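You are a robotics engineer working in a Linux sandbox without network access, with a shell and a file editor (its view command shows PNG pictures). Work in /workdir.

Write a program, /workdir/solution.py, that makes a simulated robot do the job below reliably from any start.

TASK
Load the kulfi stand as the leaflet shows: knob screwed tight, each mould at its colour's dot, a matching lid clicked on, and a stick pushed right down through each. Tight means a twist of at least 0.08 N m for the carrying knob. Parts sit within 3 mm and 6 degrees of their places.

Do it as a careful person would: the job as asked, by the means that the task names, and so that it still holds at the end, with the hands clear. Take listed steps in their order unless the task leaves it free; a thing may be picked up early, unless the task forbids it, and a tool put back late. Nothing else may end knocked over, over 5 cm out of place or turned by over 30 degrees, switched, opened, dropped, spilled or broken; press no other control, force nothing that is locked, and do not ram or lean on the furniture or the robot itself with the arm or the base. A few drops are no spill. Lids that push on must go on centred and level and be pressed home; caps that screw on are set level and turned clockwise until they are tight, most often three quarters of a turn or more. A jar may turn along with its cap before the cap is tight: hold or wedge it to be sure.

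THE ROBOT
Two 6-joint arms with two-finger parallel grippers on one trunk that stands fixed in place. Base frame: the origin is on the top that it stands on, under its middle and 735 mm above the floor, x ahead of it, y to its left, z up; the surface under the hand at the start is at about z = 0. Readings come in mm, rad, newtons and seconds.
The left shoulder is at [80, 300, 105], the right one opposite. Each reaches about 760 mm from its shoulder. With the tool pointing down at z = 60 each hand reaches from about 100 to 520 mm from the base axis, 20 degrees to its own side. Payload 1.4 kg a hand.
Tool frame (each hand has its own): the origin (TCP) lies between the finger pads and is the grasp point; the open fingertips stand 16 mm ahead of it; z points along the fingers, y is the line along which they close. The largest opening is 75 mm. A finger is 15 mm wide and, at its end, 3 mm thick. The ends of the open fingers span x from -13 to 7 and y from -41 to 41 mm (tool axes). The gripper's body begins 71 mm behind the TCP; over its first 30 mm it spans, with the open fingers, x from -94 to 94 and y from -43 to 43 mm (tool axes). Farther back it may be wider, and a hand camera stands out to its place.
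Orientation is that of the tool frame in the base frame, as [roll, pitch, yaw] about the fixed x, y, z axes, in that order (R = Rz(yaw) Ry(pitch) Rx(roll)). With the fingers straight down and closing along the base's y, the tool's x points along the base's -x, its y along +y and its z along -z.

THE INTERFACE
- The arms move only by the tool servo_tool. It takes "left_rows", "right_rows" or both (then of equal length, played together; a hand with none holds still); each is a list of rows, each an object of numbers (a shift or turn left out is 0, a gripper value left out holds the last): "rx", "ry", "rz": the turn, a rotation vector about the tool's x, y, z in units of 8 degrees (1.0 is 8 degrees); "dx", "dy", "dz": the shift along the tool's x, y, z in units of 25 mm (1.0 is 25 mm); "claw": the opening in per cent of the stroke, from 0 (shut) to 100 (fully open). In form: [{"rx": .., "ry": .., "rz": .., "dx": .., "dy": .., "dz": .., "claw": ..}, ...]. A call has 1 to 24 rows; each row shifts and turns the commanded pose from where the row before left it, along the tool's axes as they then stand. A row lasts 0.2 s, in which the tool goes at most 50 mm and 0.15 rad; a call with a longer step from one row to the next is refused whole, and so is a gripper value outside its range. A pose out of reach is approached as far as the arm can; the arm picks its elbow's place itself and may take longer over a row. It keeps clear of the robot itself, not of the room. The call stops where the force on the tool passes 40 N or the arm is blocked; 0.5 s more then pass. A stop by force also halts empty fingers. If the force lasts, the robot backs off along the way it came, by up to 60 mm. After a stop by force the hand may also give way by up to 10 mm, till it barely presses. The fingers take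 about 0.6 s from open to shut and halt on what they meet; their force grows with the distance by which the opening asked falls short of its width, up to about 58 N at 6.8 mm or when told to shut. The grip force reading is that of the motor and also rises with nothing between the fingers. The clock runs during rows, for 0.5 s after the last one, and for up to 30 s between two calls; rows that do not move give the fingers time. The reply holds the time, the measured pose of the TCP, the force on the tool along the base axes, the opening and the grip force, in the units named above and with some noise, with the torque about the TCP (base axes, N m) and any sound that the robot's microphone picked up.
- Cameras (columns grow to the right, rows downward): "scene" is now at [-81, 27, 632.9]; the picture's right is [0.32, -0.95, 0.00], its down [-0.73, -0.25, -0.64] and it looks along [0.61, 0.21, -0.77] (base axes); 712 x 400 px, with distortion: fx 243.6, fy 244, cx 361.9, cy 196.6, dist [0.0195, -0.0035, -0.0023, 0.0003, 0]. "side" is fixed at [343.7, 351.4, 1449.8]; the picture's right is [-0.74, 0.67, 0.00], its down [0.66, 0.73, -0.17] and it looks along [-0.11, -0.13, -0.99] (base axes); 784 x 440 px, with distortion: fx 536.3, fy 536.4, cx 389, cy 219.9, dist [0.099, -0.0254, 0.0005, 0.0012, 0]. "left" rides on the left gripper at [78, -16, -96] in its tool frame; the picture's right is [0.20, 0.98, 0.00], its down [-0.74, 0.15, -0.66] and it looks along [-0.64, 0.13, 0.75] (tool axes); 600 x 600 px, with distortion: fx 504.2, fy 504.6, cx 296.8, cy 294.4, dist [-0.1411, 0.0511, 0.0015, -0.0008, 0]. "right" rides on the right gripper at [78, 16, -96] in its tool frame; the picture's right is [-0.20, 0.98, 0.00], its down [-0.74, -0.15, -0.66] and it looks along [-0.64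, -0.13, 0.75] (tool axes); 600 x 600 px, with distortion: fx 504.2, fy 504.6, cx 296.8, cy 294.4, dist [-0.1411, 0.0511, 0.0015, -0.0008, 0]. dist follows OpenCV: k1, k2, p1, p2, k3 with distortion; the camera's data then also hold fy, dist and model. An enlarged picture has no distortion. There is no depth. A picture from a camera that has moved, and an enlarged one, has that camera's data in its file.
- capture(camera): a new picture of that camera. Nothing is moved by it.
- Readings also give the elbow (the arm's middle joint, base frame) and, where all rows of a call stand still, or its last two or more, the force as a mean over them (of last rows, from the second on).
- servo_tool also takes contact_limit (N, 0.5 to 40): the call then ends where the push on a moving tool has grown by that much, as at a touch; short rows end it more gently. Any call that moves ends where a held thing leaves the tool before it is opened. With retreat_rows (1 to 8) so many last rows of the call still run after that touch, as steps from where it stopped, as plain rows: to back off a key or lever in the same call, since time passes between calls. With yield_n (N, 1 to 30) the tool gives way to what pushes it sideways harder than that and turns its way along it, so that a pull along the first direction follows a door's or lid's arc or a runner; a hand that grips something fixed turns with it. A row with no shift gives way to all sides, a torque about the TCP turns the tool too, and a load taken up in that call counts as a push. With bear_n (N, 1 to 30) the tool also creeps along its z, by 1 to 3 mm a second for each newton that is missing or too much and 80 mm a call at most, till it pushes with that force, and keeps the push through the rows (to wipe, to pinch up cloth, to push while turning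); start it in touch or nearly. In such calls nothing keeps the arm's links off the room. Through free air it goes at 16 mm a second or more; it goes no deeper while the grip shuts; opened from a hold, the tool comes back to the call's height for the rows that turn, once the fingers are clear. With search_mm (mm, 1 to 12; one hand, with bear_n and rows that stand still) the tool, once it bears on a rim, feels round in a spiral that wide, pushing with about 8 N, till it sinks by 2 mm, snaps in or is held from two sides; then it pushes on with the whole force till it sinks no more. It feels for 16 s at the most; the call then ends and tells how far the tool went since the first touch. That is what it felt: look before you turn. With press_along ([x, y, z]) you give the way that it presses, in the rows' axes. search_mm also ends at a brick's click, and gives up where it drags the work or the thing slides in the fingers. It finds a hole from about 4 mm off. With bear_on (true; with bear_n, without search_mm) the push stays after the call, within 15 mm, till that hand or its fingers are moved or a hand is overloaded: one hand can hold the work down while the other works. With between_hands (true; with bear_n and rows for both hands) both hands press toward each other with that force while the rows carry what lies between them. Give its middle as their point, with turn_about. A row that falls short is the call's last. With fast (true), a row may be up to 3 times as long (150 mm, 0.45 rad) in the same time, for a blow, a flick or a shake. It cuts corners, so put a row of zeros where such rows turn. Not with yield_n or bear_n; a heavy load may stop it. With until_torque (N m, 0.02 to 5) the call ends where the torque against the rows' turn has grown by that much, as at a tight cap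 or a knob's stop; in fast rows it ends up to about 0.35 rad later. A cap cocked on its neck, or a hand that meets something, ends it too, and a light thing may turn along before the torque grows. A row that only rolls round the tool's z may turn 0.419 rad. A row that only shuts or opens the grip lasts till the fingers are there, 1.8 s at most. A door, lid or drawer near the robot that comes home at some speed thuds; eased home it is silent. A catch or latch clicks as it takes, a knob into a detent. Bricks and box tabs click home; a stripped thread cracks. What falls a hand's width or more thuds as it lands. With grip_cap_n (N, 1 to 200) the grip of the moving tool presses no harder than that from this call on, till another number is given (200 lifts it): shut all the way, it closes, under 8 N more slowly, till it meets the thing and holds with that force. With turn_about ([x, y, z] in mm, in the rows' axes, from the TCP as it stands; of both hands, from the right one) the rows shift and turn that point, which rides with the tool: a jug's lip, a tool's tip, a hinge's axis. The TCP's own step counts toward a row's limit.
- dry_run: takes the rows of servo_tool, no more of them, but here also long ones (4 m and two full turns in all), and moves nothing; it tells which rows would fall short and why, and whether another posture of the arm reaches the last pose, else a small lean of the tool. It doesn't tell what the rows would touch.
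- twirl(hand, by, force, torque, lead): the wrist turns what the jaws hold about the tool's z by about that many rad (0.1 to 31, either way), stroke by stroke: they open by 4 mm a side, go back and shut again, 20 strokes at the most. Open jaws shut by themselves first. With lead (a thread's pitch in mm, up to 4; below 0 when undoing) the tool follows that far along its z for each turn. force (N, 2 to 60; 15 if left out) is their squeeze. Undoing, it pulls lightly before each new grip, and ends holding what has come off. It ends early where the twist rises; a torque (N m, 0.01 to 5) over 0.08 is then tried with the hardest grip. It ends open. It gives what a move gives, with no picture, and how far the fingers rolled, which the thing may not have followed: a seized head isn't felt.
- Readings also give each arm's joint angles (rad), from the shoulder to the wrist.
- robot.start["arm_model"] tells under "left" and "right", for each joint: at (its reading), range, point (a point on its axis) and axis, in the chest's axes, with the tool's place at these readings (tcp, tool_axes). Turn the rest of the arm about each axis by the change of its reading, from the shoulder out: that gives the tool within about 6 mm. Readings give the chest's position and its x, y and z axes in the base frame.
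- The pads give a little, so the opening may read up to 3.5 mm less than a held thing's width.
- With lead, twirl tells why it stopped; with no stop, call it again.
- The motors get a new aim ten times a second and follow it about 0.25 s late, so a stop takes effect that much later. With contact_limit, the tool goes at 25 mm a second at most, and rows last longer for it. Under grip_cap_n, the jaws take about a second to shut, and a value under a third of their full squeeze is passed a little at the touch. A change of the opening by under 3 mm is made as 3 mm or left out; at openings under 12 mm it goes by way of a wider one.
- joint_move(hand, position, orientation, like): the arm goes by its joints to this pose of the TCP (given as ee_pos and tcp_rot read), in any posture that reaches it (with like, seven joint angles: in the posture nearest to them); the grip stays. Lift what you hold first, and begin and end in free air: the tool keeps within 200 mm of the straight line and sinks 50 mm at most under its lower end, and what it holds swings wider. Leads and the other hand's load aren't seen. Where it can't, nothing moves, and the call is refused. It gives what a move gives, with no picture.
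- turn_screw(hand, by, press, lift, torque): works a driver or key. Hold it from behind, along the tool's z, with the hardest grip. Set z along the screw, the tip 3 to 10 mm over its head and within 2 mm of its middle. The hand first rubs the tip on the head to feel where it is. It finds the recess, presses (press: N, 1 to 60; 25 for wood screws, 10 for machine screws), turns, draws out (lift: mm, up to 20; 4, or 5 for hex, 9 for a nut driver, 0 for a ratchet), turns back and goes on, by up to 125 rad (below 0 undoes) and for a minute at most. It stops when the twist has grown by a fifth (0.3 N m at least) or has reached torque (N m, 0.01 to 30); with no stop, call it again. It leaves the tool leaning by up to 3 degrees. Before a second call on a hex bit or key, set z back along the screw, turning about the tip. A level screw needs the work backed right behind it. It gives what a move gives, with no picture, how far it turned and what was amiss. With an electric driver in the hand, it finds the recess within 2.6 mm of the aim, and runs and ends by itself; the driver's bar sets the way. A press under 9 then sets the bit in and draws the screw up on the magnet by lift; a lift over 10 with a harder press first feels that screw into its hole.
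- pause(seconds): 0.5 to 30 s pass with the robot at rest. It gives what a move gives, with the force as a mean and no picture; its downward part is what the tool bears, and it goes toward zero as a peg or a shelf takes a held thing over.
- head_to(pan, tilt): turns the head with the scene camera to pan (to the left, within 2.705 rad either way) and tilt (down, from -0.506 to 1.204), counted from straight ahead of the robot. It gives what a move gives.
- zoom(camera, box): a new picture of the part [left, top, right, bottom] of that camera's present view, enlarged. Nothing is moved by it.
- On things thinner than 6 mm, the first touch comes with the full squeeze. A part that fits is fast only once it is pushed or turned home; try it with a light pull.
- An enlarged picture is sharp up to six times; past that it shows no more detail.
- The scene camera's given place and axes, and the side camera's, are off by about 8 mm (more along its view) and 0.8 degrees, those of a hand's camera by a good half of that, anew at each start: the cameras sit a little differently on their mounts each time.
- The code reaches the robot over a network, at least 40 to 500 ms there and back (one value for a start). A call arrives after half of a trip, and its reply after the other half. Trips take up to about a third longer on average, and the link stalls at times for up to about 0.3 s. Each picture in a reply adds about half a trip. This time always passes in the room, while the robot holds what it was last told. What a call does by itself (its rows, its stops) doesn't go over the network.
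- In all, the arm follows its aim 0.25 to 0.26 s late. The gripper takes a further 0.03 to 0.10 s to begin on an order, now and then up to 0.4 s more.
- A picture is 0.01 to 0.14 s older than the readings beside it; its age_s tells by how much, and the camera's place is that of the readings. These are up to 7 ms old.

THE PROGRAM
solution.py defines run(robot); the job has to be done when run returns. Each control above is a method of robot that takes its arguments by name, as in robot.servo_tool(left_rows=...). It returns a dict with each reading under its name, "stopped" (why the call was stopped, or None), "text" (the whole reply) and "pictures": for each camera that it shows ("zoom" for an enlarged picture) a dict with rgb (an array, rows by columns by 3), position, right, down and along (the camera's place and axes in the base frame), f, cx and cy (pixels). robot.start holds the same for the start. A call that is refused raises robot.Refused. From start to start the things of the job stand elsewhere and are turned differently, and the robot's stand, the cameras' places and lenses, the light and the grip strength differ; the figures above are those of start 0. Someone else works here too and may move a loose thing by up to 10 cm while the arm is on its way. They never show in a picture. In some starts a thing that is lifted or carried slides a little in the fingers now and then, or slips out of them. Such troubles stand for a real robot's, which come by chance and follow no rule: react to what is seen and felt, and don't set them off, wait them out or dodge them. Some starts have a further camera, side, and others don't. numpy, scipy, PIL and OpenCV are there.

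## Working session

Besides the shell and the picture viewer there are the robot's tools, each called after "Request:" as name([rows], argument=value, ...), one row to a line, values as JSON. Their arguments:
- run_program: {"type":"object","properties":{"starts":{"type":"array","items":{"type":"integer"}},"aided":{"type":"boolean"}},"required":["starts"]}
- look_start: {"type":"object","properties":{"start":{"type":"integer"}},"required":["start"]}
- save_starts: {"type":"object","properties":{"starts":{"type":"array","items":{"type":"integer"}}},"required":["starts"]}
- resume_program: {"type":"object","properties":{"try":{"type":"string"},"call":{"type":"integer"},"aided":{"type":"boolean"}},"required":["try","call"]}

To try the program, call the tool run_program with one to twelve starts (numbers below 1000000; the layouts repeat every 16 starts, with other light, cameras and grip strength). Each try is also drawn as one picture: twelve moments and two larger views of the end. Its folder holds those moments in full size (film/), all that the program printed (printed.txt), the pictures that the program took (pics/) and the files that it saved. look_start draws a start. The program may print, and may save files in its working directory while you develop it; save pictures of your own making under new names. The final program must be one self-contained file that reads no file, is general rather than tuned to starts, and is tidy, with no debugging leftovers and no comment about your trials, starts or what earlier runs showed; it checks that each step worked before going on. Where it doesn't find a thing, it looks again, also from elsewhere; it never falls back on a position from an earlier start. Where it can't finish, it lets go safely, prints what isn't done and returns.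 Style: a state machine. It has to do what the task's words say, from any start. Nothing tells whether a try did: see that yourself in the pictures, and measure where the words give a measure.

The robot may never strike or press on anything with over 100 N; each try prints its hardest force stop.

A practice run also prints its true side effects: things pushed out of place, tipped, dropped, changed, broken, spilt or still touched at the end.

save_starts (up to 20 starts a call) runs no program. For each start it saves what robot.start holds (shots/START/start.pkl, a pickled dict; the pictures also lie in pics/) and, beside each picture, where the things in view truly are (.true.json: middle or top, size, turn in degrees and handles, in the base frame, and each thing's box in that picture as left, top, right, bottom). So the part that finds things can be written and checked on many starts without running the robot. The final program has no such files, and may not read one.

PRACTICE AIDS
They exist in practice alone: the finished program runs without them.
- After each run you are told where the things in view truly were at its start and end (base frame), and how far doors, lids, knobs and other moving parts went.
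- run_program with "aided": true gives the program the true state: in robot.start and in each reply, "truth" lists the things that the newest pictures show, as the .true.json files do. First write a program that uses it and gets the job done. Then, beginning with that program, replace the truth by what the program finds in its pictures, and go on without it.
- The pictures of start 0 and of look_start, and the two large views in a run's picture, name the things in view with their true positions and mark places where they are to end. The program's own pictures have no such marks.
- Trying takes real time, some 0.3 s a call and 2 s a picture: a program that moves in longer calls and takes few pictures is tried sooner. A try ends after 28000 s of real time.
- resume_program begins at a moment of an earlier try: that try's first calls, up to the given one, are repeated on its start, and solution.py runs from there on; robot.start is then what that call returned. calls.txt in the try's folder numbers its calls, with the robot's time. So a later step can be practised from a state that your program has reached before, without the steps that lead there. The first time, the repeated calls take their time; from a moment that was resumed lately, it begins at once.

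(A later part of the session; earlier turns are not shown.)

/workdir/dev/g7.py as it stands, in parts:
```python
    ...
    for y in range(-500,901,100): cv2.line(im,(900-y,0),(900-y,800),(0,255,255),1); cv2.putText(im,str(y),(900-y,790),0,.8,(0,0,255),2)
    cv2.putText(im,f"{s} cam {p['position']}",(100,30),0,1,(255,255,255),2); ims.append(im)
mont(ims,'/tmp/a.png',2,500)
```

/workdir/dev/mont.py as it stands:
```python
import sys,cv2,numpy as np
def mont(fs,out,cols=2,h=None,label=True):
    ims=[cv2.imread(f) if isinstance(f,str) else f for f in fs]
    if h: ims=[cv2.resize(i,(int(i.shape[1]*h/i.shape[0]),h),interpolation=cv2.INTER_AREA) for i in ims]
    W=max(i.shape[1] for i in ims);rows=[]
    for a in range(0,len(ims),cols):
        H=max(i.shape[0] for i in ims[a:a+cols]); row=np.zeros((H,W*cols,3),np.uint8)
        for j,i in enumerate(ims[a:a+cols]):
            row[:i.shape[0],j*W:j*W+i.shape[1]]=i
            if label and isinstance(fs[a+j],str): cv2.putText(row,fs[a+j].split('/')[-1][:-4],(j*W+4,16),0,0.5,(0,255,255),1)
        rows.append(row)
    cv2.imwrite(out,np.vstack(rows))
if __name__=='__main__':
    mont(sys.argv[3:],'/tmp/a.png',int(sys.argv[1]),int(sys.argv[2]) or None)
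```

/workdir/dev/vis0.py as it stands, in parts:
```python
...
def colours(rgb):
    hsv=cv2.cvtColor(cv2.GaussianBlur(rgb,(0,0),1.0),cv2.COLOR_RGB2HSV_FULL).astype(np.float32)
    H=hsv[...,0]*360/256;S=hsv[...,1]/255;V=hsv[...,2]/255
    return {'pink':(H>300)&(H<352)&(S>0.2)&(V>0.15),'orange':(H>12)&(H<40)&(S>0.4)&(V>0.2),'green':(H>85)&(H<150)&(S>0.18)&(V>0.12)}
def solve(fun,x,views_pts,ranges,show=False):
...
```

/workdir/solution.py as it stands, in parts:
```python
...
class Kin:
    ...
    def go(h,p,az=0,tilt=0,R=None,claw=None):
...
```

View /tmp/a.png

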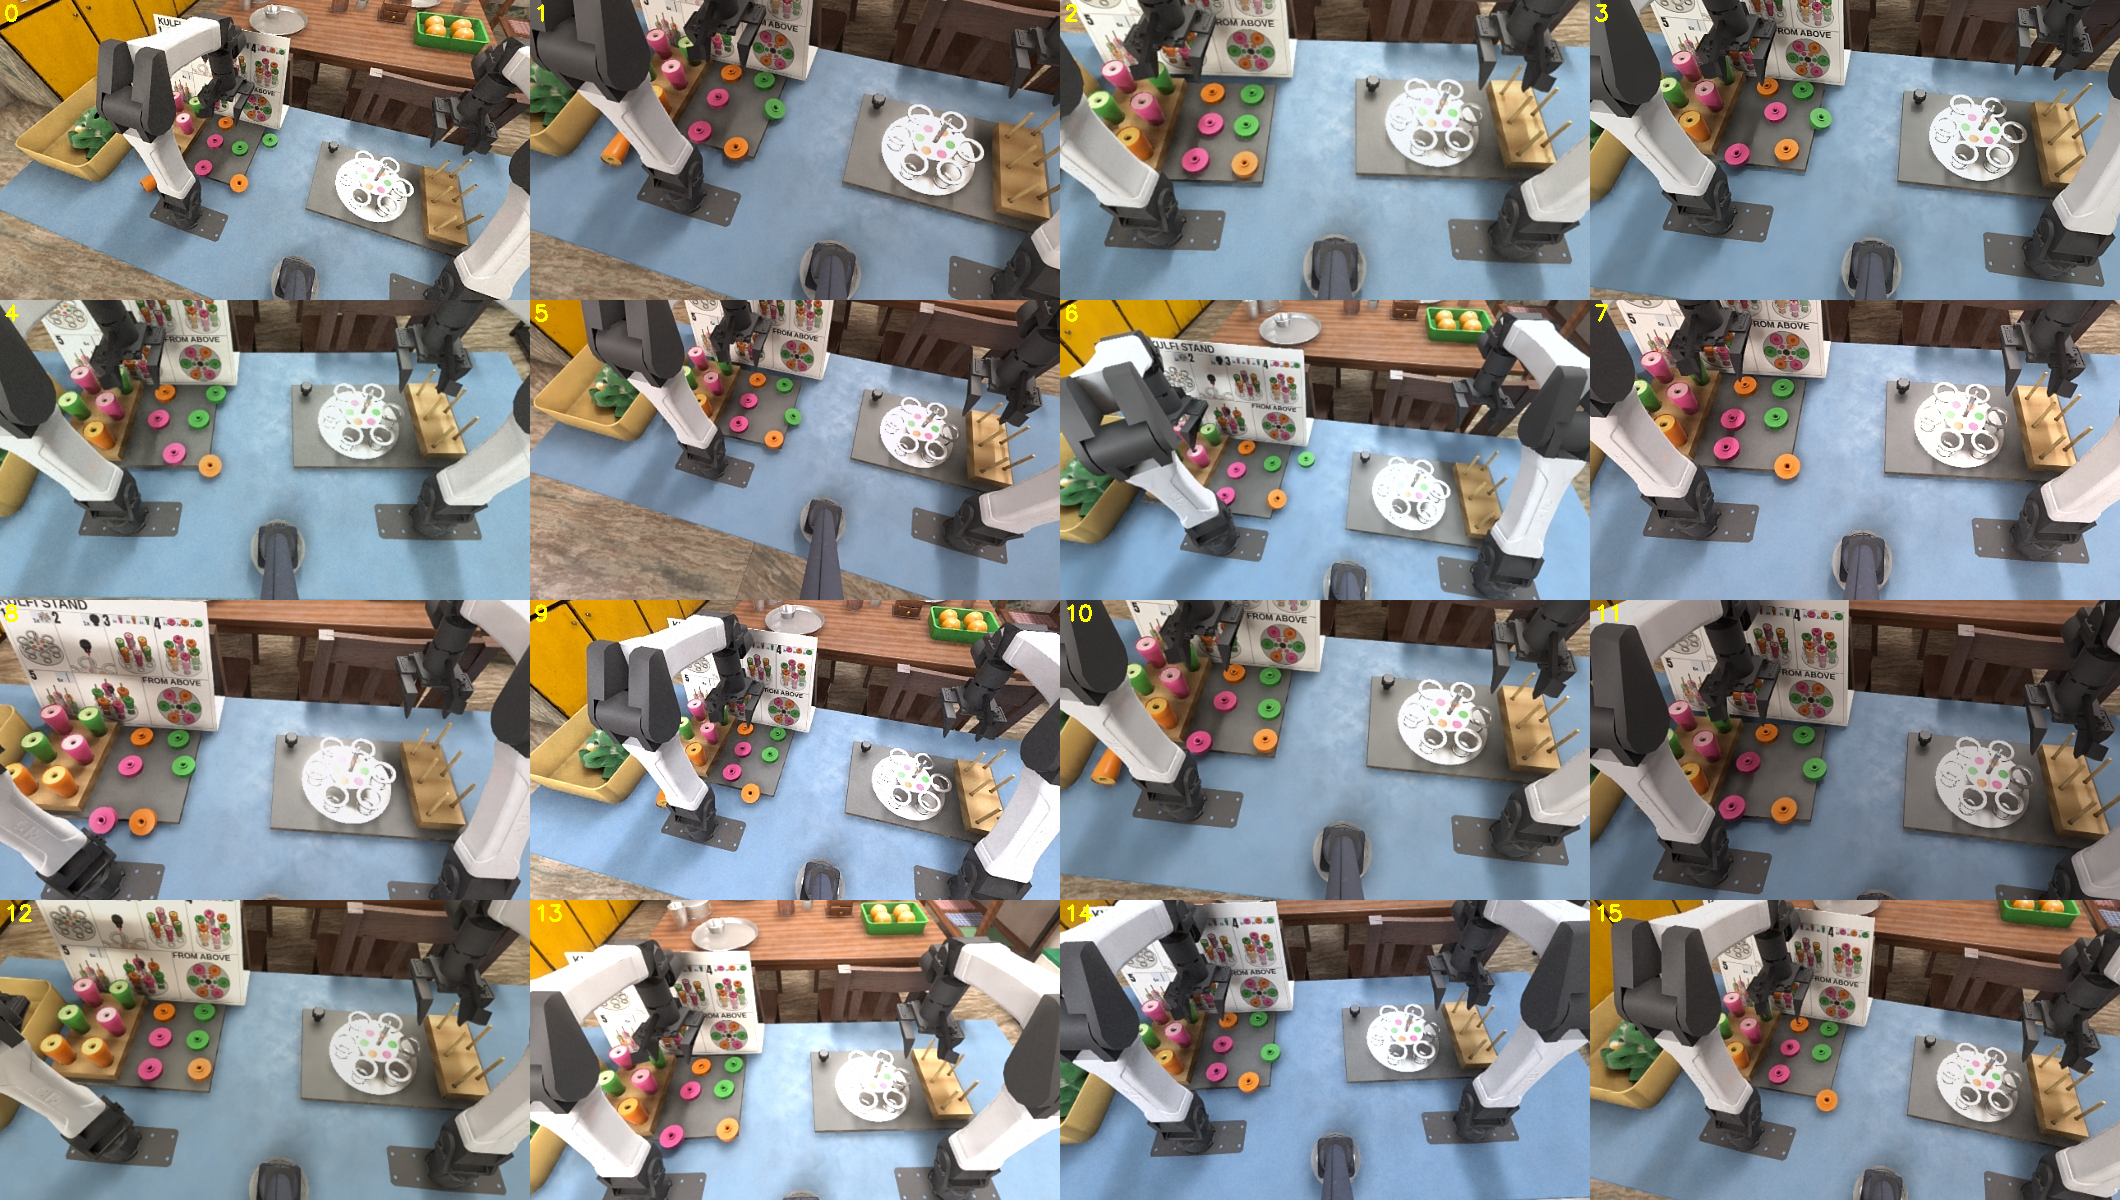

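```bash
mkdir -p /workdir/src; cd /workdir; cat > src/a_head.py <<'E'
"""Load the kulfi stand: knob, moulds, lids and sticks, in the leaflet's order.

Both arms are first calibrated against the stand with their hand cameras. The left hand
brings moulds and lids to a free spot of the table, and the right hand fits them.
Every part is measured by fitting its outline to a picture: before it is taken, while it
is held, and after it is let go. Lengths are in mm and angles in rad, in the base frame.
"""
from dataclasses import dataclass

import cv2
import numpy as np
from scipy.optimize import least_squares
from scipy.spatial.transform import Rotation

UP = np.array([0.0, 0.0, 1.0])
DEG = np.pi / 180
HUES = {"pink": 335.0, "green": 112.0, "orange": 28.0}

BOARD = 12.0            # top of the two boards
HOLDER = 42.0           # top of the mould rack and of the stick block
DECK = 62.0             # the stand's plate with the dots and rings
POST_TOP = 138.0        # end of the stand's threaded stud
KNOB_SEAT = 126.0       # shoulder that the knob is screwed down on
DOT_CIRCLE = 28.5
RING_CIRCLE = 65.0


# ---------------------------------------------------------------- geometry

def unit(v):
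    return v / np.linalg.norm(v, axis=-1, keepdims=True)


def turn(vector):
    return Rotation.from_rotvec(vector).as_matrix()


def heading(angle):
    """Level unit vectors at these azimuths."""
    return np.stack([np.cos(angle), np.sin(angle), np.zeros_like(angle)], -1)


def lean(axis):
    """The angle between an axis and the vertical."""
    return float(np.arccos(np.clip(axis[2], -1, 1)))


def swing(a, b):
    """The shortest rotation that takes direction a to direction b."""
    normal = np.cross(a, b)
    size = np.linalg.norm(normal)
    if size < 1e-9:
        return np.eye(3) if a @ b > 0 else np.diag([1.0, -1.0, -1.0])
    return turn(normal / size * np.arctan2(size, a @ b))


def tool_frame(azimuth, tilt):
    """Tool axes with a level closing line and fingers that lean by tilt toward the azimuth."""
    azimuth, tilt = np.broadcast_arrays(np.asarray(azimuth, float), np.asarray(tilt, float))
    ahead, sin, cos = heading(azimuth), np.sin(tilt)[..., None], np.cos(tilt)[..., None]
    x, z = -ahead * cos - UP * sin, ahead * sin - UP * cos
    return np.stack([x, np.cross(z, x), z], -1)


def gap(a, b):
    """The level distance between two points."""
    return float(np.hypot(a[0] - b[0], a[1] - b[1]))


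E
cat > src/b_kin.py <<'E'
# ---------------------------------------------------------------- kinematics

class Chain:
    """The six joints of an arm as turns about z, y, y, y, x and z from a square posture."""

    JOINTS = [0, 1, 3, 4, 5, 6]
    SQUARE = np.array([0, 0, 1, 1, 1, 0]) * np.pi / 2
    AXES = np.eye(3)[[2, 1, 1, 1, 0, 2]]
    TOOL = np.diag([-1.0, 1.0, -1.0])

    def __init__(self, model, chest):
        points = np.array(model["point"])[self.JOINTS] + chest
        axes = unit(np.array(model["axis"])[self.JOINTS])
        tcp = np.array(model["tcp"]) + chest
        for i, change in enumerate(self.SQUARE - np.array(model["at"])[self.JOINTS]):
            rotation = turn(axes[i] * change)
            tcp = rotation @ (tcp - points[i]) + points[i]
            points[i + 1:] = (points[i + 1:] - points[i]) @ rotation.T + points[i]
            axes[i + 1:] = axes[i + 1:] @ rotation.T
        self.signs = np.sign((axes * self.AXES).sum(1))
        limits = self.angles(np.array(model["range"]).T)
        self.low, self.high = limits.min(0), limits.max(0)
        self.base = points[0] * [1, 1, 0]
        wrist = np.array([points[5, 0], self.base[1], points[4, 2]])
        self.hand = self.TOOL @ (tcp - wrist)
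        # The joints in the arm's plane, as complex numbers: outward + 1j * upward.
        plane = [complex(p[0] - self.base[0], p[2]) for p in (*points[1:4], wrist)]
        self.shoulder, self.links = plane[0], np.diff(plane)

    def angles(self, readings):
        return (np.asarray(readings)[..., self.JOINTS] - self.SQUARE) * self.signs

    def forward(self, q):
        """The TCP and tool axes for one posture or an array of postures."""
        q = np.asarray(q)
        pitch = np.cumsum(q[..., 1:4], -1)
        wrist = self.shoulder + (self.links * np.exp(-1j * pitch)).sum(-1)
        frame = np.eye(3)
        for axis, angle in zip((0, 1, 4, 5), (q[..., 0], pitch[..., 2], q[..., 4], q[..., 5])):
            frame = frame @ turn(angle[..., None] * self.AXES[axis])
        frame = frame @ self.TOOL
        point = self.base + heading(q[..., 0]) * wrist.real[..., None] + UP * wrist.imag[..., None]
        return point + frame @ self.hand, frame

    def inverse(self, tcp, frame):
        """The elbow-up posture for each pose; NaN where the arm is too short."""
        wrist = tcp - frame @ self.hand - self.base
        yaw = np.arctan2(wrist[..., 1], wrist[..., 0])
        m = turn(-yaw[..., None] * UP) @ frame @ self.TOOL
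        pitch = np.arctan2(m[..., 0, 2], m[..., 2, 2])
        reach = (np.hypot(wrist[..., 0], wrist[..., 1]) + 1j * wrist[..., 2]
                 - self.links[2] * np.exp(-1j * pitch) - self.shoulder)
        upper, fore = np.abs(self.links[:2])
        with np.errstate(invalid="ignore"):
            bend = np.arccos((np.abs(reach) ** 2 - upper ** 2 - fore ** 2) / (2 * upper * fore))
        elbow = bend + np.angle(self.links[1] / self.links[0])
        shoulder = np.angle((self.links[0] + self.links[1] * np.exp(-1j * elbow)) * reach.conj())
        return np.stack([yaw, shoulder, elbow, pitch - shoulder - elbow,
                         np.arcsin(np.clip(-m[..., 1, 2], -1, 1)),
                         np.arctan2(m[..., 1, 0], m[..., 1, 1])], -1)

    def slack(self, q):
        """How far each posture is from the nearest joint limit; negative beyond it."""
        return np.nan_to_num(np.minimum(q - self.low, self.high - q), nan=-9).min(-1)


E
cat > src/c_vis.py <<'E'
# ---------------------------------------------------------------- pictures

def camera_pose(picture):
    axes = np.column_stack([picture["right"], picture["down"], picture["along"]])
    return np.array(picture["position"], float), Rotation.from_matrix(axes).as_matrix()


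def sample(image, pixels):
    """The image's values at an array of sub-pixel places; zero outside."""
    flat = np.clip(pixels, -9, 9999).reshape(-1, 2).astype(np.float32)
    grid = np.pad(flat, ((0, -len(flat) % 256 or 256), (0, 0))).reshape(-1, 256, 2)
    values = cv2.remap(image, grid, None, cv2.INTER_LINEAR)
    return values.reshape(grid.size // 2, -1)[:len(flat)].reshape(pixels.shape[:-1] + image.shape[2:])


def edge_field(image, blur):
    """Edge strength over the grain, as a vector at twice the edge normal's angle."""
    image = cv2.GaussianBlur(image, (0, 0), blur)
    gx, gy = cv2.Scharr(image, -1, 1, 0) / 32, cv2.Scharr(image, -1, 0, 1) / 32
    field = np.dstack([(gx * gx - gy * gy).sum(2), (2 * gx * gy).sum(2)])
    size = np.sqrt(np.linalg.norm(field, axis=2, keepdims=True))
    return field / (size + 1e-3) / max(np.median(size), 0.35)


def doubled(normals):
    x, y = normals[..., 0], normals[..., 1]
    return np.stack([x * x - y * y, 2 * x * y], -1)


class View:
    """An undistorted picture with its camera's pose, its edges and its colours."""

    def __init__(self, picture, eye, frame, hides=None):
        self.rgb = np.ascontiguousarray(picture["rgb"])
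        self.focal, self.centre = picture["f"], np.array([picture["cx"], picture["cy"]])
        self.eye, self.frame, self.hides = eye, frame, hides
        self.tones = np.sqrt(self.rgb.astype(np.float32) * 255)
        self.edges = edge_field(self.tones, 1.0)
        self.coarse = {}
        smooth = cv2.GaussianBlur(self.rgb, (0, 0), 1.0).astype(np.float32) / 255
        self.hue, self.saturation, self.value = cv2.split(cv2.cvtColor(smooth, cv2.COLOR_RGB2HSV))
        self.masks = {}

    def depth(self, points):
        return np.maximum((points - self.eye) @ self.frame[:, 2], 1.0)

    def project(self, points):
        across = (points - self.eye) @ self.frame[:, :2]
        return across / self.depth(points)[..., None] * self.focal + self.centre

    def covers(self, points, border=3):
        pixels = self.project(points)
        size = np.array(self.rgb.shape[1::-1])
        return ((pixels > border) & (pixels < size - 1 - border)).all(-1)

    def shows(self, points):
        """Which points are in the picture and not behind the fingers."""
        seen = self.covers(points)
        return seen if self.hides is None else seen & ~self.hides(points)

    def normals(self, points, tangents):
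        along = self.project(points + 0.05 * tangents) - self.project(points)
        return unit(along[..., ::-1] * [1, -1] + 1e-12)

    def mask(self, colour):
        """How well each pixel has this colour, from 0 to 1."""
        if colour not in self.masks:
            if colour == "black":
                mask = np.clip((0.42 - self.value) / 0.12, 0, 1) * (self.saturation * self.value < 0.09)
            elif colour == "any":
                mask = np.max([self.mask(name) for name in HUES], 0)
            else:
                hue, width = {"table": (210, 26), "wood": (34, 18), "orange": (29, 20)}.get(
                    colour) or (HUES[colour], 36)
                off = np.abs((self.hue - hue + 180) % 360 - 180)
                mask = (np.clip((width - off) / 6, 0, 1) * (self.value > 0.1)
                        * np.clip((self.saturation - 0.08) / 0.12, 0, 1))
            self.masks[colour] = mask.astype(np.float32)
        return self.masks[colour]

    def paint(self, colour, points):
        return sample(self.mask(colour), self.project(points))

    def rough_edges(self, points, normals, grain):
        """Edge evidence from 0 to 1 for outlines that may be off by about grain mm."""
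        level = max(0, int(round(2 * np.log2(grain * self.focal / self.depth(points).mean()))))
        shrink = 2 ** (-level / 2)
        if level not in self.coarse:
            small = cv2.resize(self.tones, None, fx=shrink, fy=shrink, interpolation=cv2.INTER_AREA)
            field = edge_field(small, 0.8)
            self.coarse[level] = field / (np.linalg.norm(field, axis=2, keepdims=True) + 4)
        field = sample(self.coarse[level], (self.project(points) + 0.5) * shrink - 0.5)
        return (field * doubled(normals)).sum(-1)

    def nearest_edges(self, pixels, normals, reach):
        """For each outline point the offset along its normal to the likeliest edge, and a weight."""
        steps = np.arange(-np.ceil(reach.max()) - 2, np.ceil(reach.max()) + 3)
        field = sample(self.edges, pixels[:, None] + normals[:, None] * steps[:, None])
        strength = (field * doubled(normals)[:, None]).sum(-1)
        before, middle, after = strength[:, :-2], strength[:, 1:-1], strength[:, 2:]
        peak = (middle >= before) & (middle > after) & (middle > 1.5)
        offset = steps[1:-1] + 0.5 * (before - after) / np.minimum(before - 2 * middle + after, -1e-6)
        nearness = np.exp(-0.5 * (offset / reach[:, None]) ** 2) * (np.abs(offset) < 1.5 * reach[:, None])
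        merit = np.where(peak, middle / (np.abs(middle) + 6) * nearness, 0)
        best = np.arange(len(pixels)), merit.argmax(1)
        found = merit[best] > 0
        return np.where(found, offset[best], 0), found * np.clip((middle[best] - 1) / 4, 0, 1)


# ---------------------------------------------------------------- shapes

def circle(radius, height, count, centre=(0, 0, 0)):
    """Points and tangents of a level circle."""
    angles = np.arange(count) * 2 * np.pi / count
    return heading(angles) * radius + UP * height + centre, heading(angles + np.pi / 2)


class Turned:
    """A part that is round about its z axis, given by the corners of its half section."""

    def __init__(self, name, section, rims, sides, skin):
        self.name, self.sides = name, sides
        self.radius, self.height = np.max(section, 0)
        self.middle = UP * self.height / 2
        rings = [circle(r, h, int(np.clip(3 * r, 14, 64))) for r, h in rims]
        self.points, self.tangents = (np.vstack(part) for part in zip(*rings))
        self.skin = np.vstack([circle(r, h, 6)[0] for r, h in skin])
        solid = np.zeros((int(self.height * 10) + 21, int(self.radius * 10) + 11), np.uint8)
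        corners = [(round(r * 10) if r else -9, round(h * 10) + 10) for r, h in section]
        cv2.fillPoly(solid, [np.array(corners, np.int32)], 1)
        self.solid = cv2.erode(solid, np.ones((5, 5), np.uint8))

    def contains(self, points):
        row = np.clip(points[..., 2] * 10 + 10.5, 0, self.solid.shape[0] - 1).astype(int)
        column = np.minimum(np.hypot(points[..., 0], points[..., 1]) * 10 + 0.5, self.solid.shape[1] - 1)
        return self.solid[row, column.astype(int)] > 0

    def outline(self, eye):
        """Points and tangents of the rims and silhouettes seen from eye, in the part's frame."""
        points, tangents = [self.points], [self.tangents]
        for (r0, h0), (r1, h1) in self.sides:
            cosine = (r0 + (r1 - r0) / (h1 - h0) * (eye[2] - h0)) / max(np.hypot(eye[0], eye[1]), 1e-6)
            count = max(4, int((h1 - h0) / 2))
            for sign in (-1, 1) if abs(cosine) < 1 else ():
                out = heading(np.arctan2(eye[1], eye[0]) + sign * np.arccos(cosine))
                start, run = out * r0 + UP * h0, out * (r1 - r0) + UP * (h1 - h0)
                points.append(start + np.outer((np.arange(count) + 0.5) / count, run))
                tangents.append(np.tile(unit(run), (count, 1)))
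        points, tangents = np.vstack(points), np.vstack(tangents)
        rays = points[:, None] + unit(eye - points)[:, None] * np.geomspace(0.6, 110, 24)[:, None]
        seen = ~self.contains(rays).any(1)
        return points[seen], tangents[seen]


class StandShape:
    """The stand's deck: six dots and six rings, about the point where the post leaves it."""

    name = "stand"
    middle = np.zeros(3)
    COLOURS = ["pink", "green", "orange"] * 2

    def __init__(self):
        spokes = heading(np.arange(6) * np.pi / 3)
        self.dots, self.rings = spokes * DOT_CIRCLE, spokes * RING_CIRCLE
        circles = [circle(9.26, 0, 36, dot) for dot in self.dots]
        circles += [circle(r, 0, 30, ring) for ring in self.rings for r in (18.0, 25.1)]
        self.points, self.tangents = (np.vstack(part) for part in zip(*circles))

    def outline(self, eye):
        return self.points, self.tangents


LID = Turned(
    "lid",
    [(4.15, 11), (22, 11), (22, 0), (24.5, 0), (24.5, 13), (9, 13), (9, 18), (6.65, 18), (4.15, 15.5)],
    rims=[(24.5, 0), (24.5, 13), (9, 13), (9, 18), (6.65, 18), (4.15, 15.5)],
    sides=[((24.5, 0), (24.5, 13))], skin=[(14, 12), (21, 7)])
MOULD = Turned(
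    "mould",
    [(0, 0), (12, 0), (20.5, 74.5), (20.5, 90), (19.3, 90), (19.3, 87.8), (7.1, 87.8), (4.3, 85), (4.3, 10),
     (0, 10)],
    rims=[(12, 0), (20.5, 90), (19.3, 90), (7.1, 87.8), (4.3, 85)],
    sides=[((12, 0), (20.5, 74.5)), ((20.5, 74.5), (20.5, 90))], skin=[(16, 84), (12, 60)])
KNOB = Turned(
    "knob",
    [(0, 0), (8, 0), (8, 16), (14.4, 17), (14.4, 31), (12, 34), (0, 34)],
    rims=[(8, 0), (14.4, 17), (14.4, 31), (12, 34)],
    sides=[((8, 0), (8, 16)), ((14.4, 17), (14.4, 31))], skin=[(9, 25), (4, 10)])
STICK = Turned(
    "stick",
    [(0, 0), (2.2, 0), (3.5, 1.5), (3.5, 113.5), (2.2, 115), (0, 115)],
    rims=[(2.2, 0), (3.5, 1.5), (3.5, 113.5), (2.2, 115)],
    sides=[((3.5, 1.5), (3.5, 113.5))], skin=[(1, 85), (1, 108)])
STAND = StandShape()


@dataclass
class Pose:
    """Where a shape is: its origin, its axes, and how much of its outline the picture bore out."""

    origin: np.ndarray
    frame: np.ndarray
    support: float = 0.0

    @property
    def axis(self):
        return self.frame[:, 2]

    def at(self, height):
        return self.origin + self.axis * height

    def world(self, points):
        return points @ self.frame.T + self.origin

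    def local(self, points):
        return (points - self.origin) @ self.frame


def upright(origin):
    return Pose(np.array(origin, float), np.eye(3))


def visible_outline(view, shape, pose, hidden):
    points, tangents = shape.outline(pose.local(view.eye))
    points, tangents = pose.world(points), tangents @ pose.frame.T
    seen = view.shows(points)
    if hidden is not None:
        seen &= ~hidden(points, view.eye)
    return points[seen], tangents[seen]


def fit(views, shape, guess, spread, hidden=None, reaches=(2.5, 1.8, 1.2, 0.8, 0.5, 0.4)):
    """Move a shape from the guess until its outline lies on the edges of the views.

    spread tells how far the guess is trusted: level and upward in mm, and the lean in rad.
    hidden(points, eye) tells which points other things cover.
    """
    trust = np.diag(1 / np.array([spread[0], spread[0], spread[1], spread[2], spread[2], 1.0]) ** 2)
    pose, moved = Pose(guess.origin.copy(), guess.frame.copy()), np.zeros(6)
    for reach in reaches:
        pivot, columns = pose.world(shape.middle), []
        for view in views:
            points, tangents = visible_outline(view, shape, pose, hidden)
            if len(points) < 12:
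                continue
            pixels, normals = view.project(points), view.normals(points, tangents)
            scale = view.focal / view.depth(points)
            offsets, weights = view.nearest_edges(pixels, normals, np.maximum(reach * scale, 1.2))
            inward = -(normals * (pixels - view.centre)).sum(1) / view.focal
            slopes = np.column_stack([normals, inward]) @ view.frame.T
            columns.append((np.hstack([slopes, np.cross(points - pivot, slopes)]),
                            offsets / scale, weights, np.maximum(0.3, 1 / scale)))
        if not columns:
            return Pose(guess.origin, guess.frame, 0.0)
        slopes, offsets, weights, tolerance = (np.concatenate(part) for part in zip(*columns))
        step = np.zeros(6)
        for _ in range(4):
            misses = (offsets - slopes @ step) / np.maximum(reach / 2, tolerance / 2)
            weighted = slopes.T * (weights / (1 + misses ** 2) / (2 * tolerance) ** 2)
            step = np.linalg.solve(weighted @ slopes + trust, weighted @ offsets - trust @ moved)
        moved += step
        rotation = turn(step[3:])
        support = np.mean(weights * (np.abs(offsets - slopes @ step) < tolerance))
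        pose = Pose(pivot + step[:3] + rotation @ (pose.origin - pivot), rotation @ pose.frame, support)
    return pose


def grid_around(centre, radius, step):
    line = np.arange(-np.ceil(radius / step), np.ceil(radius / step) + 1) * step
    x, y = (a.ravel() for a in np.meshgrid(line, line))
    return (np.column_stack([x, y, 0 * x]) + centre)[np.hypot(x, y) <= radius + step / 2]


def scan(view, shape, frame, places, colour, hidden=None):
    """A rough score from 0 to 1 for the shape with these axes and its origin at each place."""
    scores = np.zeros(len(places))
    skin = places[:, None] + shape.skin @ frame.T
    likely = np.flatnonzero(view.paint(colour, skin).mean(1) > 0.45)
    tiles = np.unique((places[likely, :2] - places[:, :2].min(0)) // 40, axis=0, return_inverse=True)[1]
    for tile in np.unique(tiles):
        members = likely[tiles.ravel() == tile]
        middle = Pose(places[members].mean(0), frame)
        points, tangents = visible_outline(view, shape, middle, hidden)
        if len(points) < 30:
            continue
        shifted = points + (places[members] - middle.origin)[:, None]
        evidence = view.rough_edges(shifted, view.normals(points, tangents), 1.2)
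        scores[members] = evidence.sum(1) / (len(points) + 20)
    return scores


def find_stand(view, centre, radius):
    """The stand's pose from its coloured dots, or None."""
    places = grid_around(np.array([centre[0], centre[1], DECK]), radius, 4.0)
    best, guess = 0.0, None
    for yaw in np.arange(0, np.pi, 8 * DEG):
        frame = turn(UP * yaw)
        score = np.zeros(len(places))
        for dot, colour in zip(STAND.dots @ frame.T, STAND.COLOURS):
            score += view.paint(colour, places[:, None] + dot + circle(5, 0, 3)[0]).mean(1)
            score -= view.paint("any", places[:, None] + dot * [[0.3], [1.6]]).mean(1)
        if score.max() > best:
            best, guess = score.max(), Pose(places[score.argmax()], frame)
    if best < 3.0:
        return None
    pose = fit([view], STAND, guess, (30, 30, 8 * DEG), reaches=(5, 4, 3, 2.5, 2, 1.5, 1, 0.7, 0.5, 0.4))
    return pose if pose.support > 0.4 else None


E
cat > dev/lib.py <<'E'
import sys,pickle,glob,json,time,os
sys.path.insert(0,'/workdir/dev')
for f in sorted(glob.glob('/workdir/src/*.py')): exec(compile(open(f).read(),f,'exec'))
from mont import mont
np.set_printoptions(precision=2,suppress=True,linewidth=160)
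def overlay(view,items,hidden=None,size=None,text=None):
    im=view.rgb[...,::-1].copy()
    for shape,pose in items:
        P,T=visible_outline(view,shape,pose,hidden)
        for u in view.project(P): cv2.circle(im,(int(u[0]*16),int(u[1]*16)),16,(0,0,255) if shape.name!='mould' else (255,0,0),-1,cv2.LINE_AA,4)
        u=view.project(pose.world(shape.middle))
        if np.abs(u).max()<3000: cv2.putText(im,'%.2f'%pose.support,(int(u[0])+20,int(u[1])),0,0.6,(0,255,255),2)
    if text: cv2.putText(im,text,(4,20),0,0.7,(0,255,255),2)
    return im
E
cat > dev/t1.py <<'E'
exec(open('/workdir/dev/lib.py').read())
ims=[]
for s in (2,7,15):
    D=pickle.load(open(f'/workdir/runs/005_start{s}/data.pkl','rb')); st=D['start']
    ch=Chain(st['arm_model']['right'],np.array(st['chest position']))
    knob=[t for t in st['truth'] if 'knob' in t['name']][0]['centre']; c=np.array(knob)+[-86,-120,0]
    L=[e for e in D['log'] if e['hand']=='right']
    for i,e in enumerate(L[1::2]):
        q=ch.angles(e['read']['right_joint angles']); p,R=ch.forward(q)
        v=View(e['pic'],*camera_pose(e['pic'])); t=time.time(); po=find_stand(v,c,70)
        if s==2 and i<4: print(p-e['read']['right_ee_pos'],ch.inverse(p,R)-q,R.T@(v.eye-p),np.degrees(Rotation.from_matrix(R.T@v.frame).as_rotvec()))
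        print(s,i,None if po is None else (po.origin,round(lean(po.axis)/DEG,2),round(po.support,2)),round(time.time()-t,2))
        if i%3==0 and po: ims.append(overlay(v,[(STAND,po)]))
print(L[0]['pic']['right'],L[1]['pic']['right'],L[0]['pic']['f'],L[0]['pic']['cx'],L[1]['pic']['f'],L[1]['pic']['cx'],L[1]['pic']['cy'],ch.low,ch.high,ch.hand,ch.links)
mont(ims[:15],'/tmp/a.png',5,400)
E
python3 dev/t1.py
```

```text
[-0.34 -0.11 -0.45] [-0.  0.  0. -0.  0.  0.] [ 77.33  16.08 -96.86] [-29.44 -36.35  96.76]
2 0 (array([ 282.31, -193.03,   63.45]), 1.56, np.float64(0.63)) 0.12
[-0.23 -0.11 -0.27] [ 0.  0. -0.  0.  0.  0.] [ 77.87  16.24 -96.97] [-29.5  -36.43  96.82]
2 1 (array([ 282.45, -192.54,   63.14]), 1.01, np.float64(0.6)) 0.12
[-0.21  0.05 -0.39] [-0. -0.  0. -0. -0.  0.] [ 78.01  16.05 -96.83] [-29.42 -36.33  96.74]
2 2 (array([ 284.5 , -192.14,   64.48]), 1.05, np.float64(0.6)) 0.11
[0.17 0.06 0.43] [-0.  0. -0.  0.  0.  0.] [ 77.88  16.02 -96.46] [-29.28 -36.26  96.66]
2 3 (array([ 284.03, -194.24,   63.14]), 1.06, np.float64(0.62)) 0.1
2 4 (array([ 281.99, -195.71,   57.98]), 1.77, np.float64(0.61)) 0.11
2 5 (array([ 282.23, -194.31,   61.96]), 1.25, np.float64(0.57)) 0.13
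2 6 (array([ 281.97, -193.8 ,   63.13]), 1.33, np.float64(0.61)) 0.12
2 7 (array([ 282.88, -194.8 ,   63.66]), 1.85, np.float64(0.62)) 0.12
2 8 (array([ 284.11, -195.12,   63.39]), 1.53, np.float64(0.64)) 0.14
2 9 (array([ 281.96, -195.73,   61.36]), 1.07, np.float64(0.58)) 0.11
2 10 (array([ 281.58, -194.61,   61.07]), 1.22, np.float64(0.61)) 0.1
2 11 (array([ 282.48, -194.14,   62.49]), 1.29, np.float64(0.58)) 0.1
2 12 (array([ 284.51, -195.8 ,   62.75]), 1.5, np.float64(0.63)) 0.1
7 0 (array([ 278.59, -184.97,   61.89]), 1.78, np.float64(0.62)) 0.12
7 1 (array([ 280.23, -184.94,   62.16]), 2.01, np.float64(0.58)) 0.11
7 2 (array([ 278.03, -183.99,   60.58]), 2.43, np.float64(0.59)) 0.11
7 3 (array([ 278.07, -185.37,   61.49]), 2.54, np.float64(0.59)) 0.09
7 4 (array([ 277.54, -185.06,   61.68]), 2.3, np.float64(0.58)) 0.09
7 5 (array([ 278.38, -185.21,   62.75]), 2.24, np.float64(0.57)) 0.12
7 6 (array([ 277.99, -185.98,   61.72]), 1.92, np.float64(0.61)) 0.13
7 7 (array([ 278.09, -186.85,   61.38]), 2.01, np.float64(0.64)) 0.11
7 8 (array([ 278.82, -187.93,   61.49]), 1.66, np.float64(0.62)) 0.09
7 9 (array([ 281.71, -188.22,   63.71]), 1.86, np.float64(0.58)) 0.1
7 10 (array([ 280.63, -187.28,   63.3 ]), 2.01, np.float64(0.59)) 0.1
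7 11 (array([ 278.82, -185.54,   62.07]), 2.07, np.float64(0.58)) 0.12
7 12 (array([ 280.84, -189.39,   61.95]), 1.95, np.float64(0.63)) 0.11
15 0 (array([ 280.04, -189.61,   65.42]), 1.31, np.float64(0.62)) 0.12
15 1 (array([ 280.38, -188.71,   65.43]), 1.26, np.float64(0.58)) 0.12
15 2 (array([ 279.54, -188.81,   63.97]), 1.07, np.float64(0.6)) 0.11
15 3 (array([ 279.22, -190.01,   63.62]), 1.37, np.float64(0.59)) 0.1
15 4 (array([ 278.57, -189.67,   60.68]), 1.61, np.float64(0.58)) 0.1
15 5 (array([ 279.61, -189.84,   64.12]), 1.36, np.float64(0.56)) 0.1
15 6 (array([ 280.55, -190.34,   65.22]), 1.38, np.float64(0.62)) 0.09
15 7 (array([ 281.24, -191.46,   65.94]), 1.59, np.float64(0.59)) 0.1
15 8 (array([ 282.72, -191.43,   65.31]), 1.37, np.float64(0.62)) 0.11
15 9 None 0.08
15 10 (array([ 281.45, -190.14,   64.65]), 1.25, np.float64(0.56)) 0.1
15 11 (array([ 280.22, -190.44,   64.8 ]), 1.33, np.float64(0.57)) 0.1
15 12 (array([ 283.97, -191.26,   64.97]), 1.9, np.float64(0.62)) 0.11
[0.2  0.98 0.  ] [0.2  0.98 0.  ] 462.0 295.8 745.1 294.1 468.2 [-2.58 -1.54 -1.54 -3.11 -1.54 -2.06] [ 3.02  2.06  1.48 -0.03  1.54  2.06] [ 44.01   0.   166.36] [  0.04+264.01j 244.97 +60.05j  -0.05 -74.j  ]
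```

View /tmp/a.png

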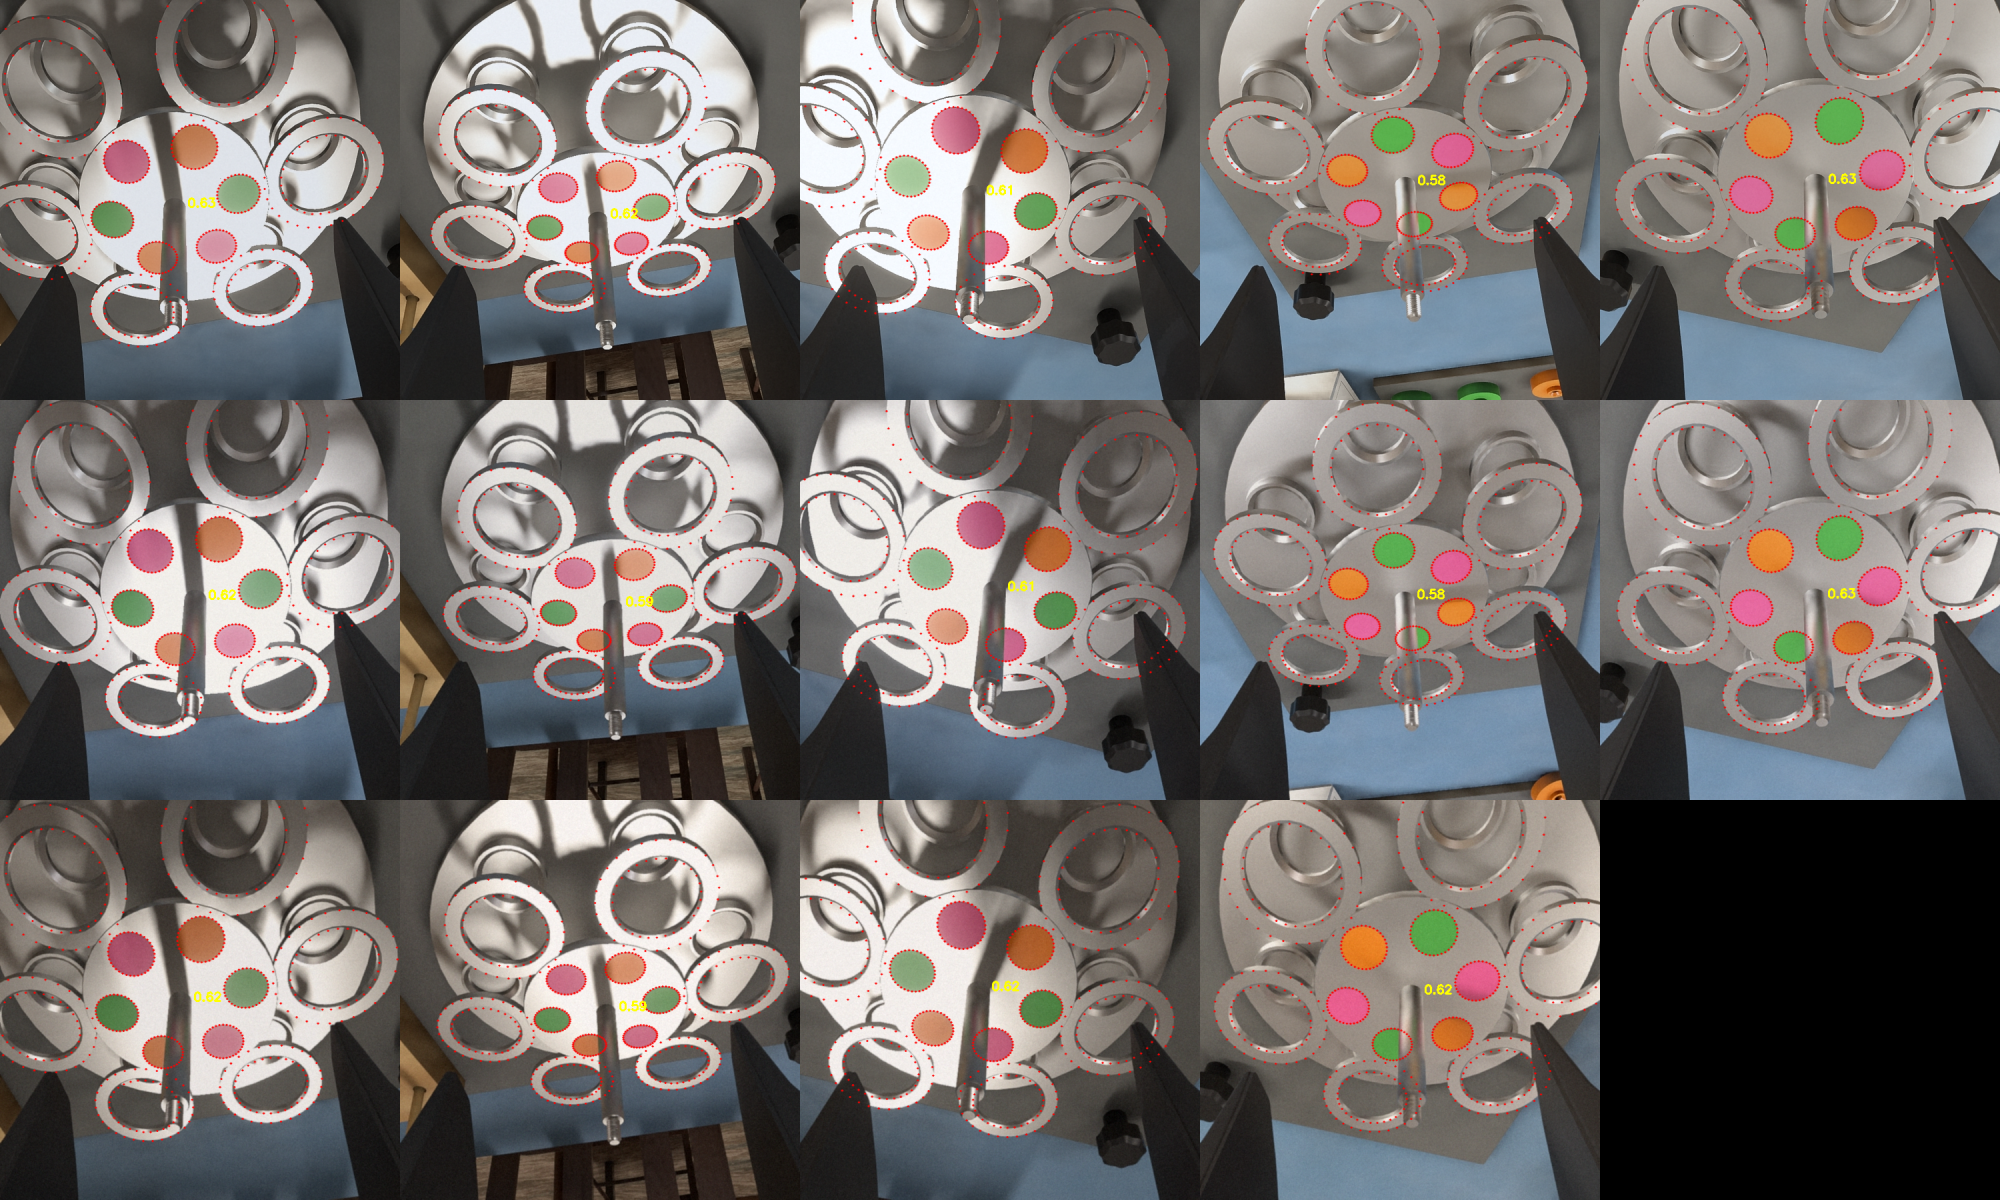

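```bash
cd /workdir; cat >> dev/lib.py <<'E'
def profile(items,rr,hh,res=0.1,n=60,scale=1):
    """items: (view,pose). edge evidence for circles r,h"""
    r=np.arange(*rr,res); h=np.arange(*hh,res); acc=np.zeros((len(h),len(r))); a=np.arange(n)*2*np.pi/n
    for v,po in items:
        for ai in a:
            o=heading(ai); P=po.world(o*r[None,:,None]+UP*h[:,None,None]); T=po.frame@heading(ai+np.pi/2)
            N=v.normals(P,T); s=(sample(v.edges,v.project(P))*doubled(N)).sum(-1); acc+=np.maximum(s,0)/(np.abs(s)+10)
    acc/=acc.max(); im=cv2.applyColorMap((acc[::-1]**2*255).astype(np.uint8),cv2.COLORMAP_INFERNO)
    im=cv2.resize(im,None,fx=scale,fy=scale)
    from scipy.ndimage import maximum_filter
    pk=np.argwhere((acc==maximum_filter(acc,int(0.9/res)))&(acc>0.42))
    print([(round(r[j],2),round(h[i],2),round(acc[i,j],2)) for i,j in sorted(pk,key=lambda p:-acc[p[0],p[1]])[:14]])
    for x in range(int(np.ceil(rr[0]/5)*5),int(rr[1]),5): cv2.putText(im,str(x),(int((x-rr[0])/res*scale),im.shape[0]-3),0,0.4,(255,255,255),1)
    for y in range(int(np.ceil(hh[0]/5)*5),int(hh[1]),5): cv2.putText(im,str(y),(0,im.shape[0]-int((y-hh[0])/res*scale)),0,0.4,(255,255,255),1)
    return im
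np.set_printoptions(legacy='1.25')
E
cat > dev/t2.py <<'E'
exec(open('/workdir/dev/lib.py').read())
I=[]
for s in (2,7):
    D=pickle.load(open(f'/workdir/runs/005_start{s}/data.pkl','rb')); st=D['start']
    knob=[t for t in st['truth'] if 'knob' in t['name']][0]['centre']; c=np.array(knob)+[-86,-120,0]
    for e in [e for e in D['log'] if e['hand']=='right'][1::2]:
        v=View(e['pic'],*camera_pose(e['pic'])); po=find_stand(v,c,70)
        if po: I.append((v,po))
print([float(x) for x in e['pic']['right']],[float(x) for x in e['pic']['position']])
ims=[profile([(v,Pose(p.world(r),p.frame)) for v,p in I[::2] for r in STAND.rings],(8,30),(-55,5),n=24,scale=1)]
ims.append(profile([(v,Pose(p.world(r),p.frame)) for v,p in I[::2] for r in STAND.dots],(5,14),(-3,3),n=24,scale=3))
ims.append(profile(I,(0.5,10),(55,85),n=24,scale=2))
ims.append(profile(I,(35,45),(-8,4),n=60,scale=3))
ims.append(profile(I,(85,98),(-55,-40),n=60,scale=3))
mont(ims,'/tmp/a.png',5)
E
python3 dev/t2.py
```

```text
[-0.9515, -0.3074, 0.013] [327.9, -301.0, 250.9]
[(19.0, -0.5, 1.0), (25.1, -0.5, 0.99), (18.0, -2.0, 0.95), (17.5, -3.5, 0.74), (15.7, -38.1, 0.61), (13.2, -40.6, 0.57), (16.4, -39.6, 0.51), (13.0, -43.5, 0.51), (23.1, -7.8, 0.47), (23.7, -6.6, 0.47), (20.7, -8.0, 0.46), (21.5, -6.7, 0.46)]
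[(9.3, 0.1, 1.0)]
[(1.8, 77.6, 1.0), (4.6, 66.6, 0.72), (2.9, 67.1, 0.57), (0.6, 78.8, 0.54), (0.6, 74.1, 0.52), (0.8, 63.4, 0.49), (1.1, 64.8, 0.47)]
[(41.2, -0.1, 1.0), (41.7, -4.9, 0.49), (37.4, 0.1, 0.43)]
[(92.3, -44.3, 1.0)]
```

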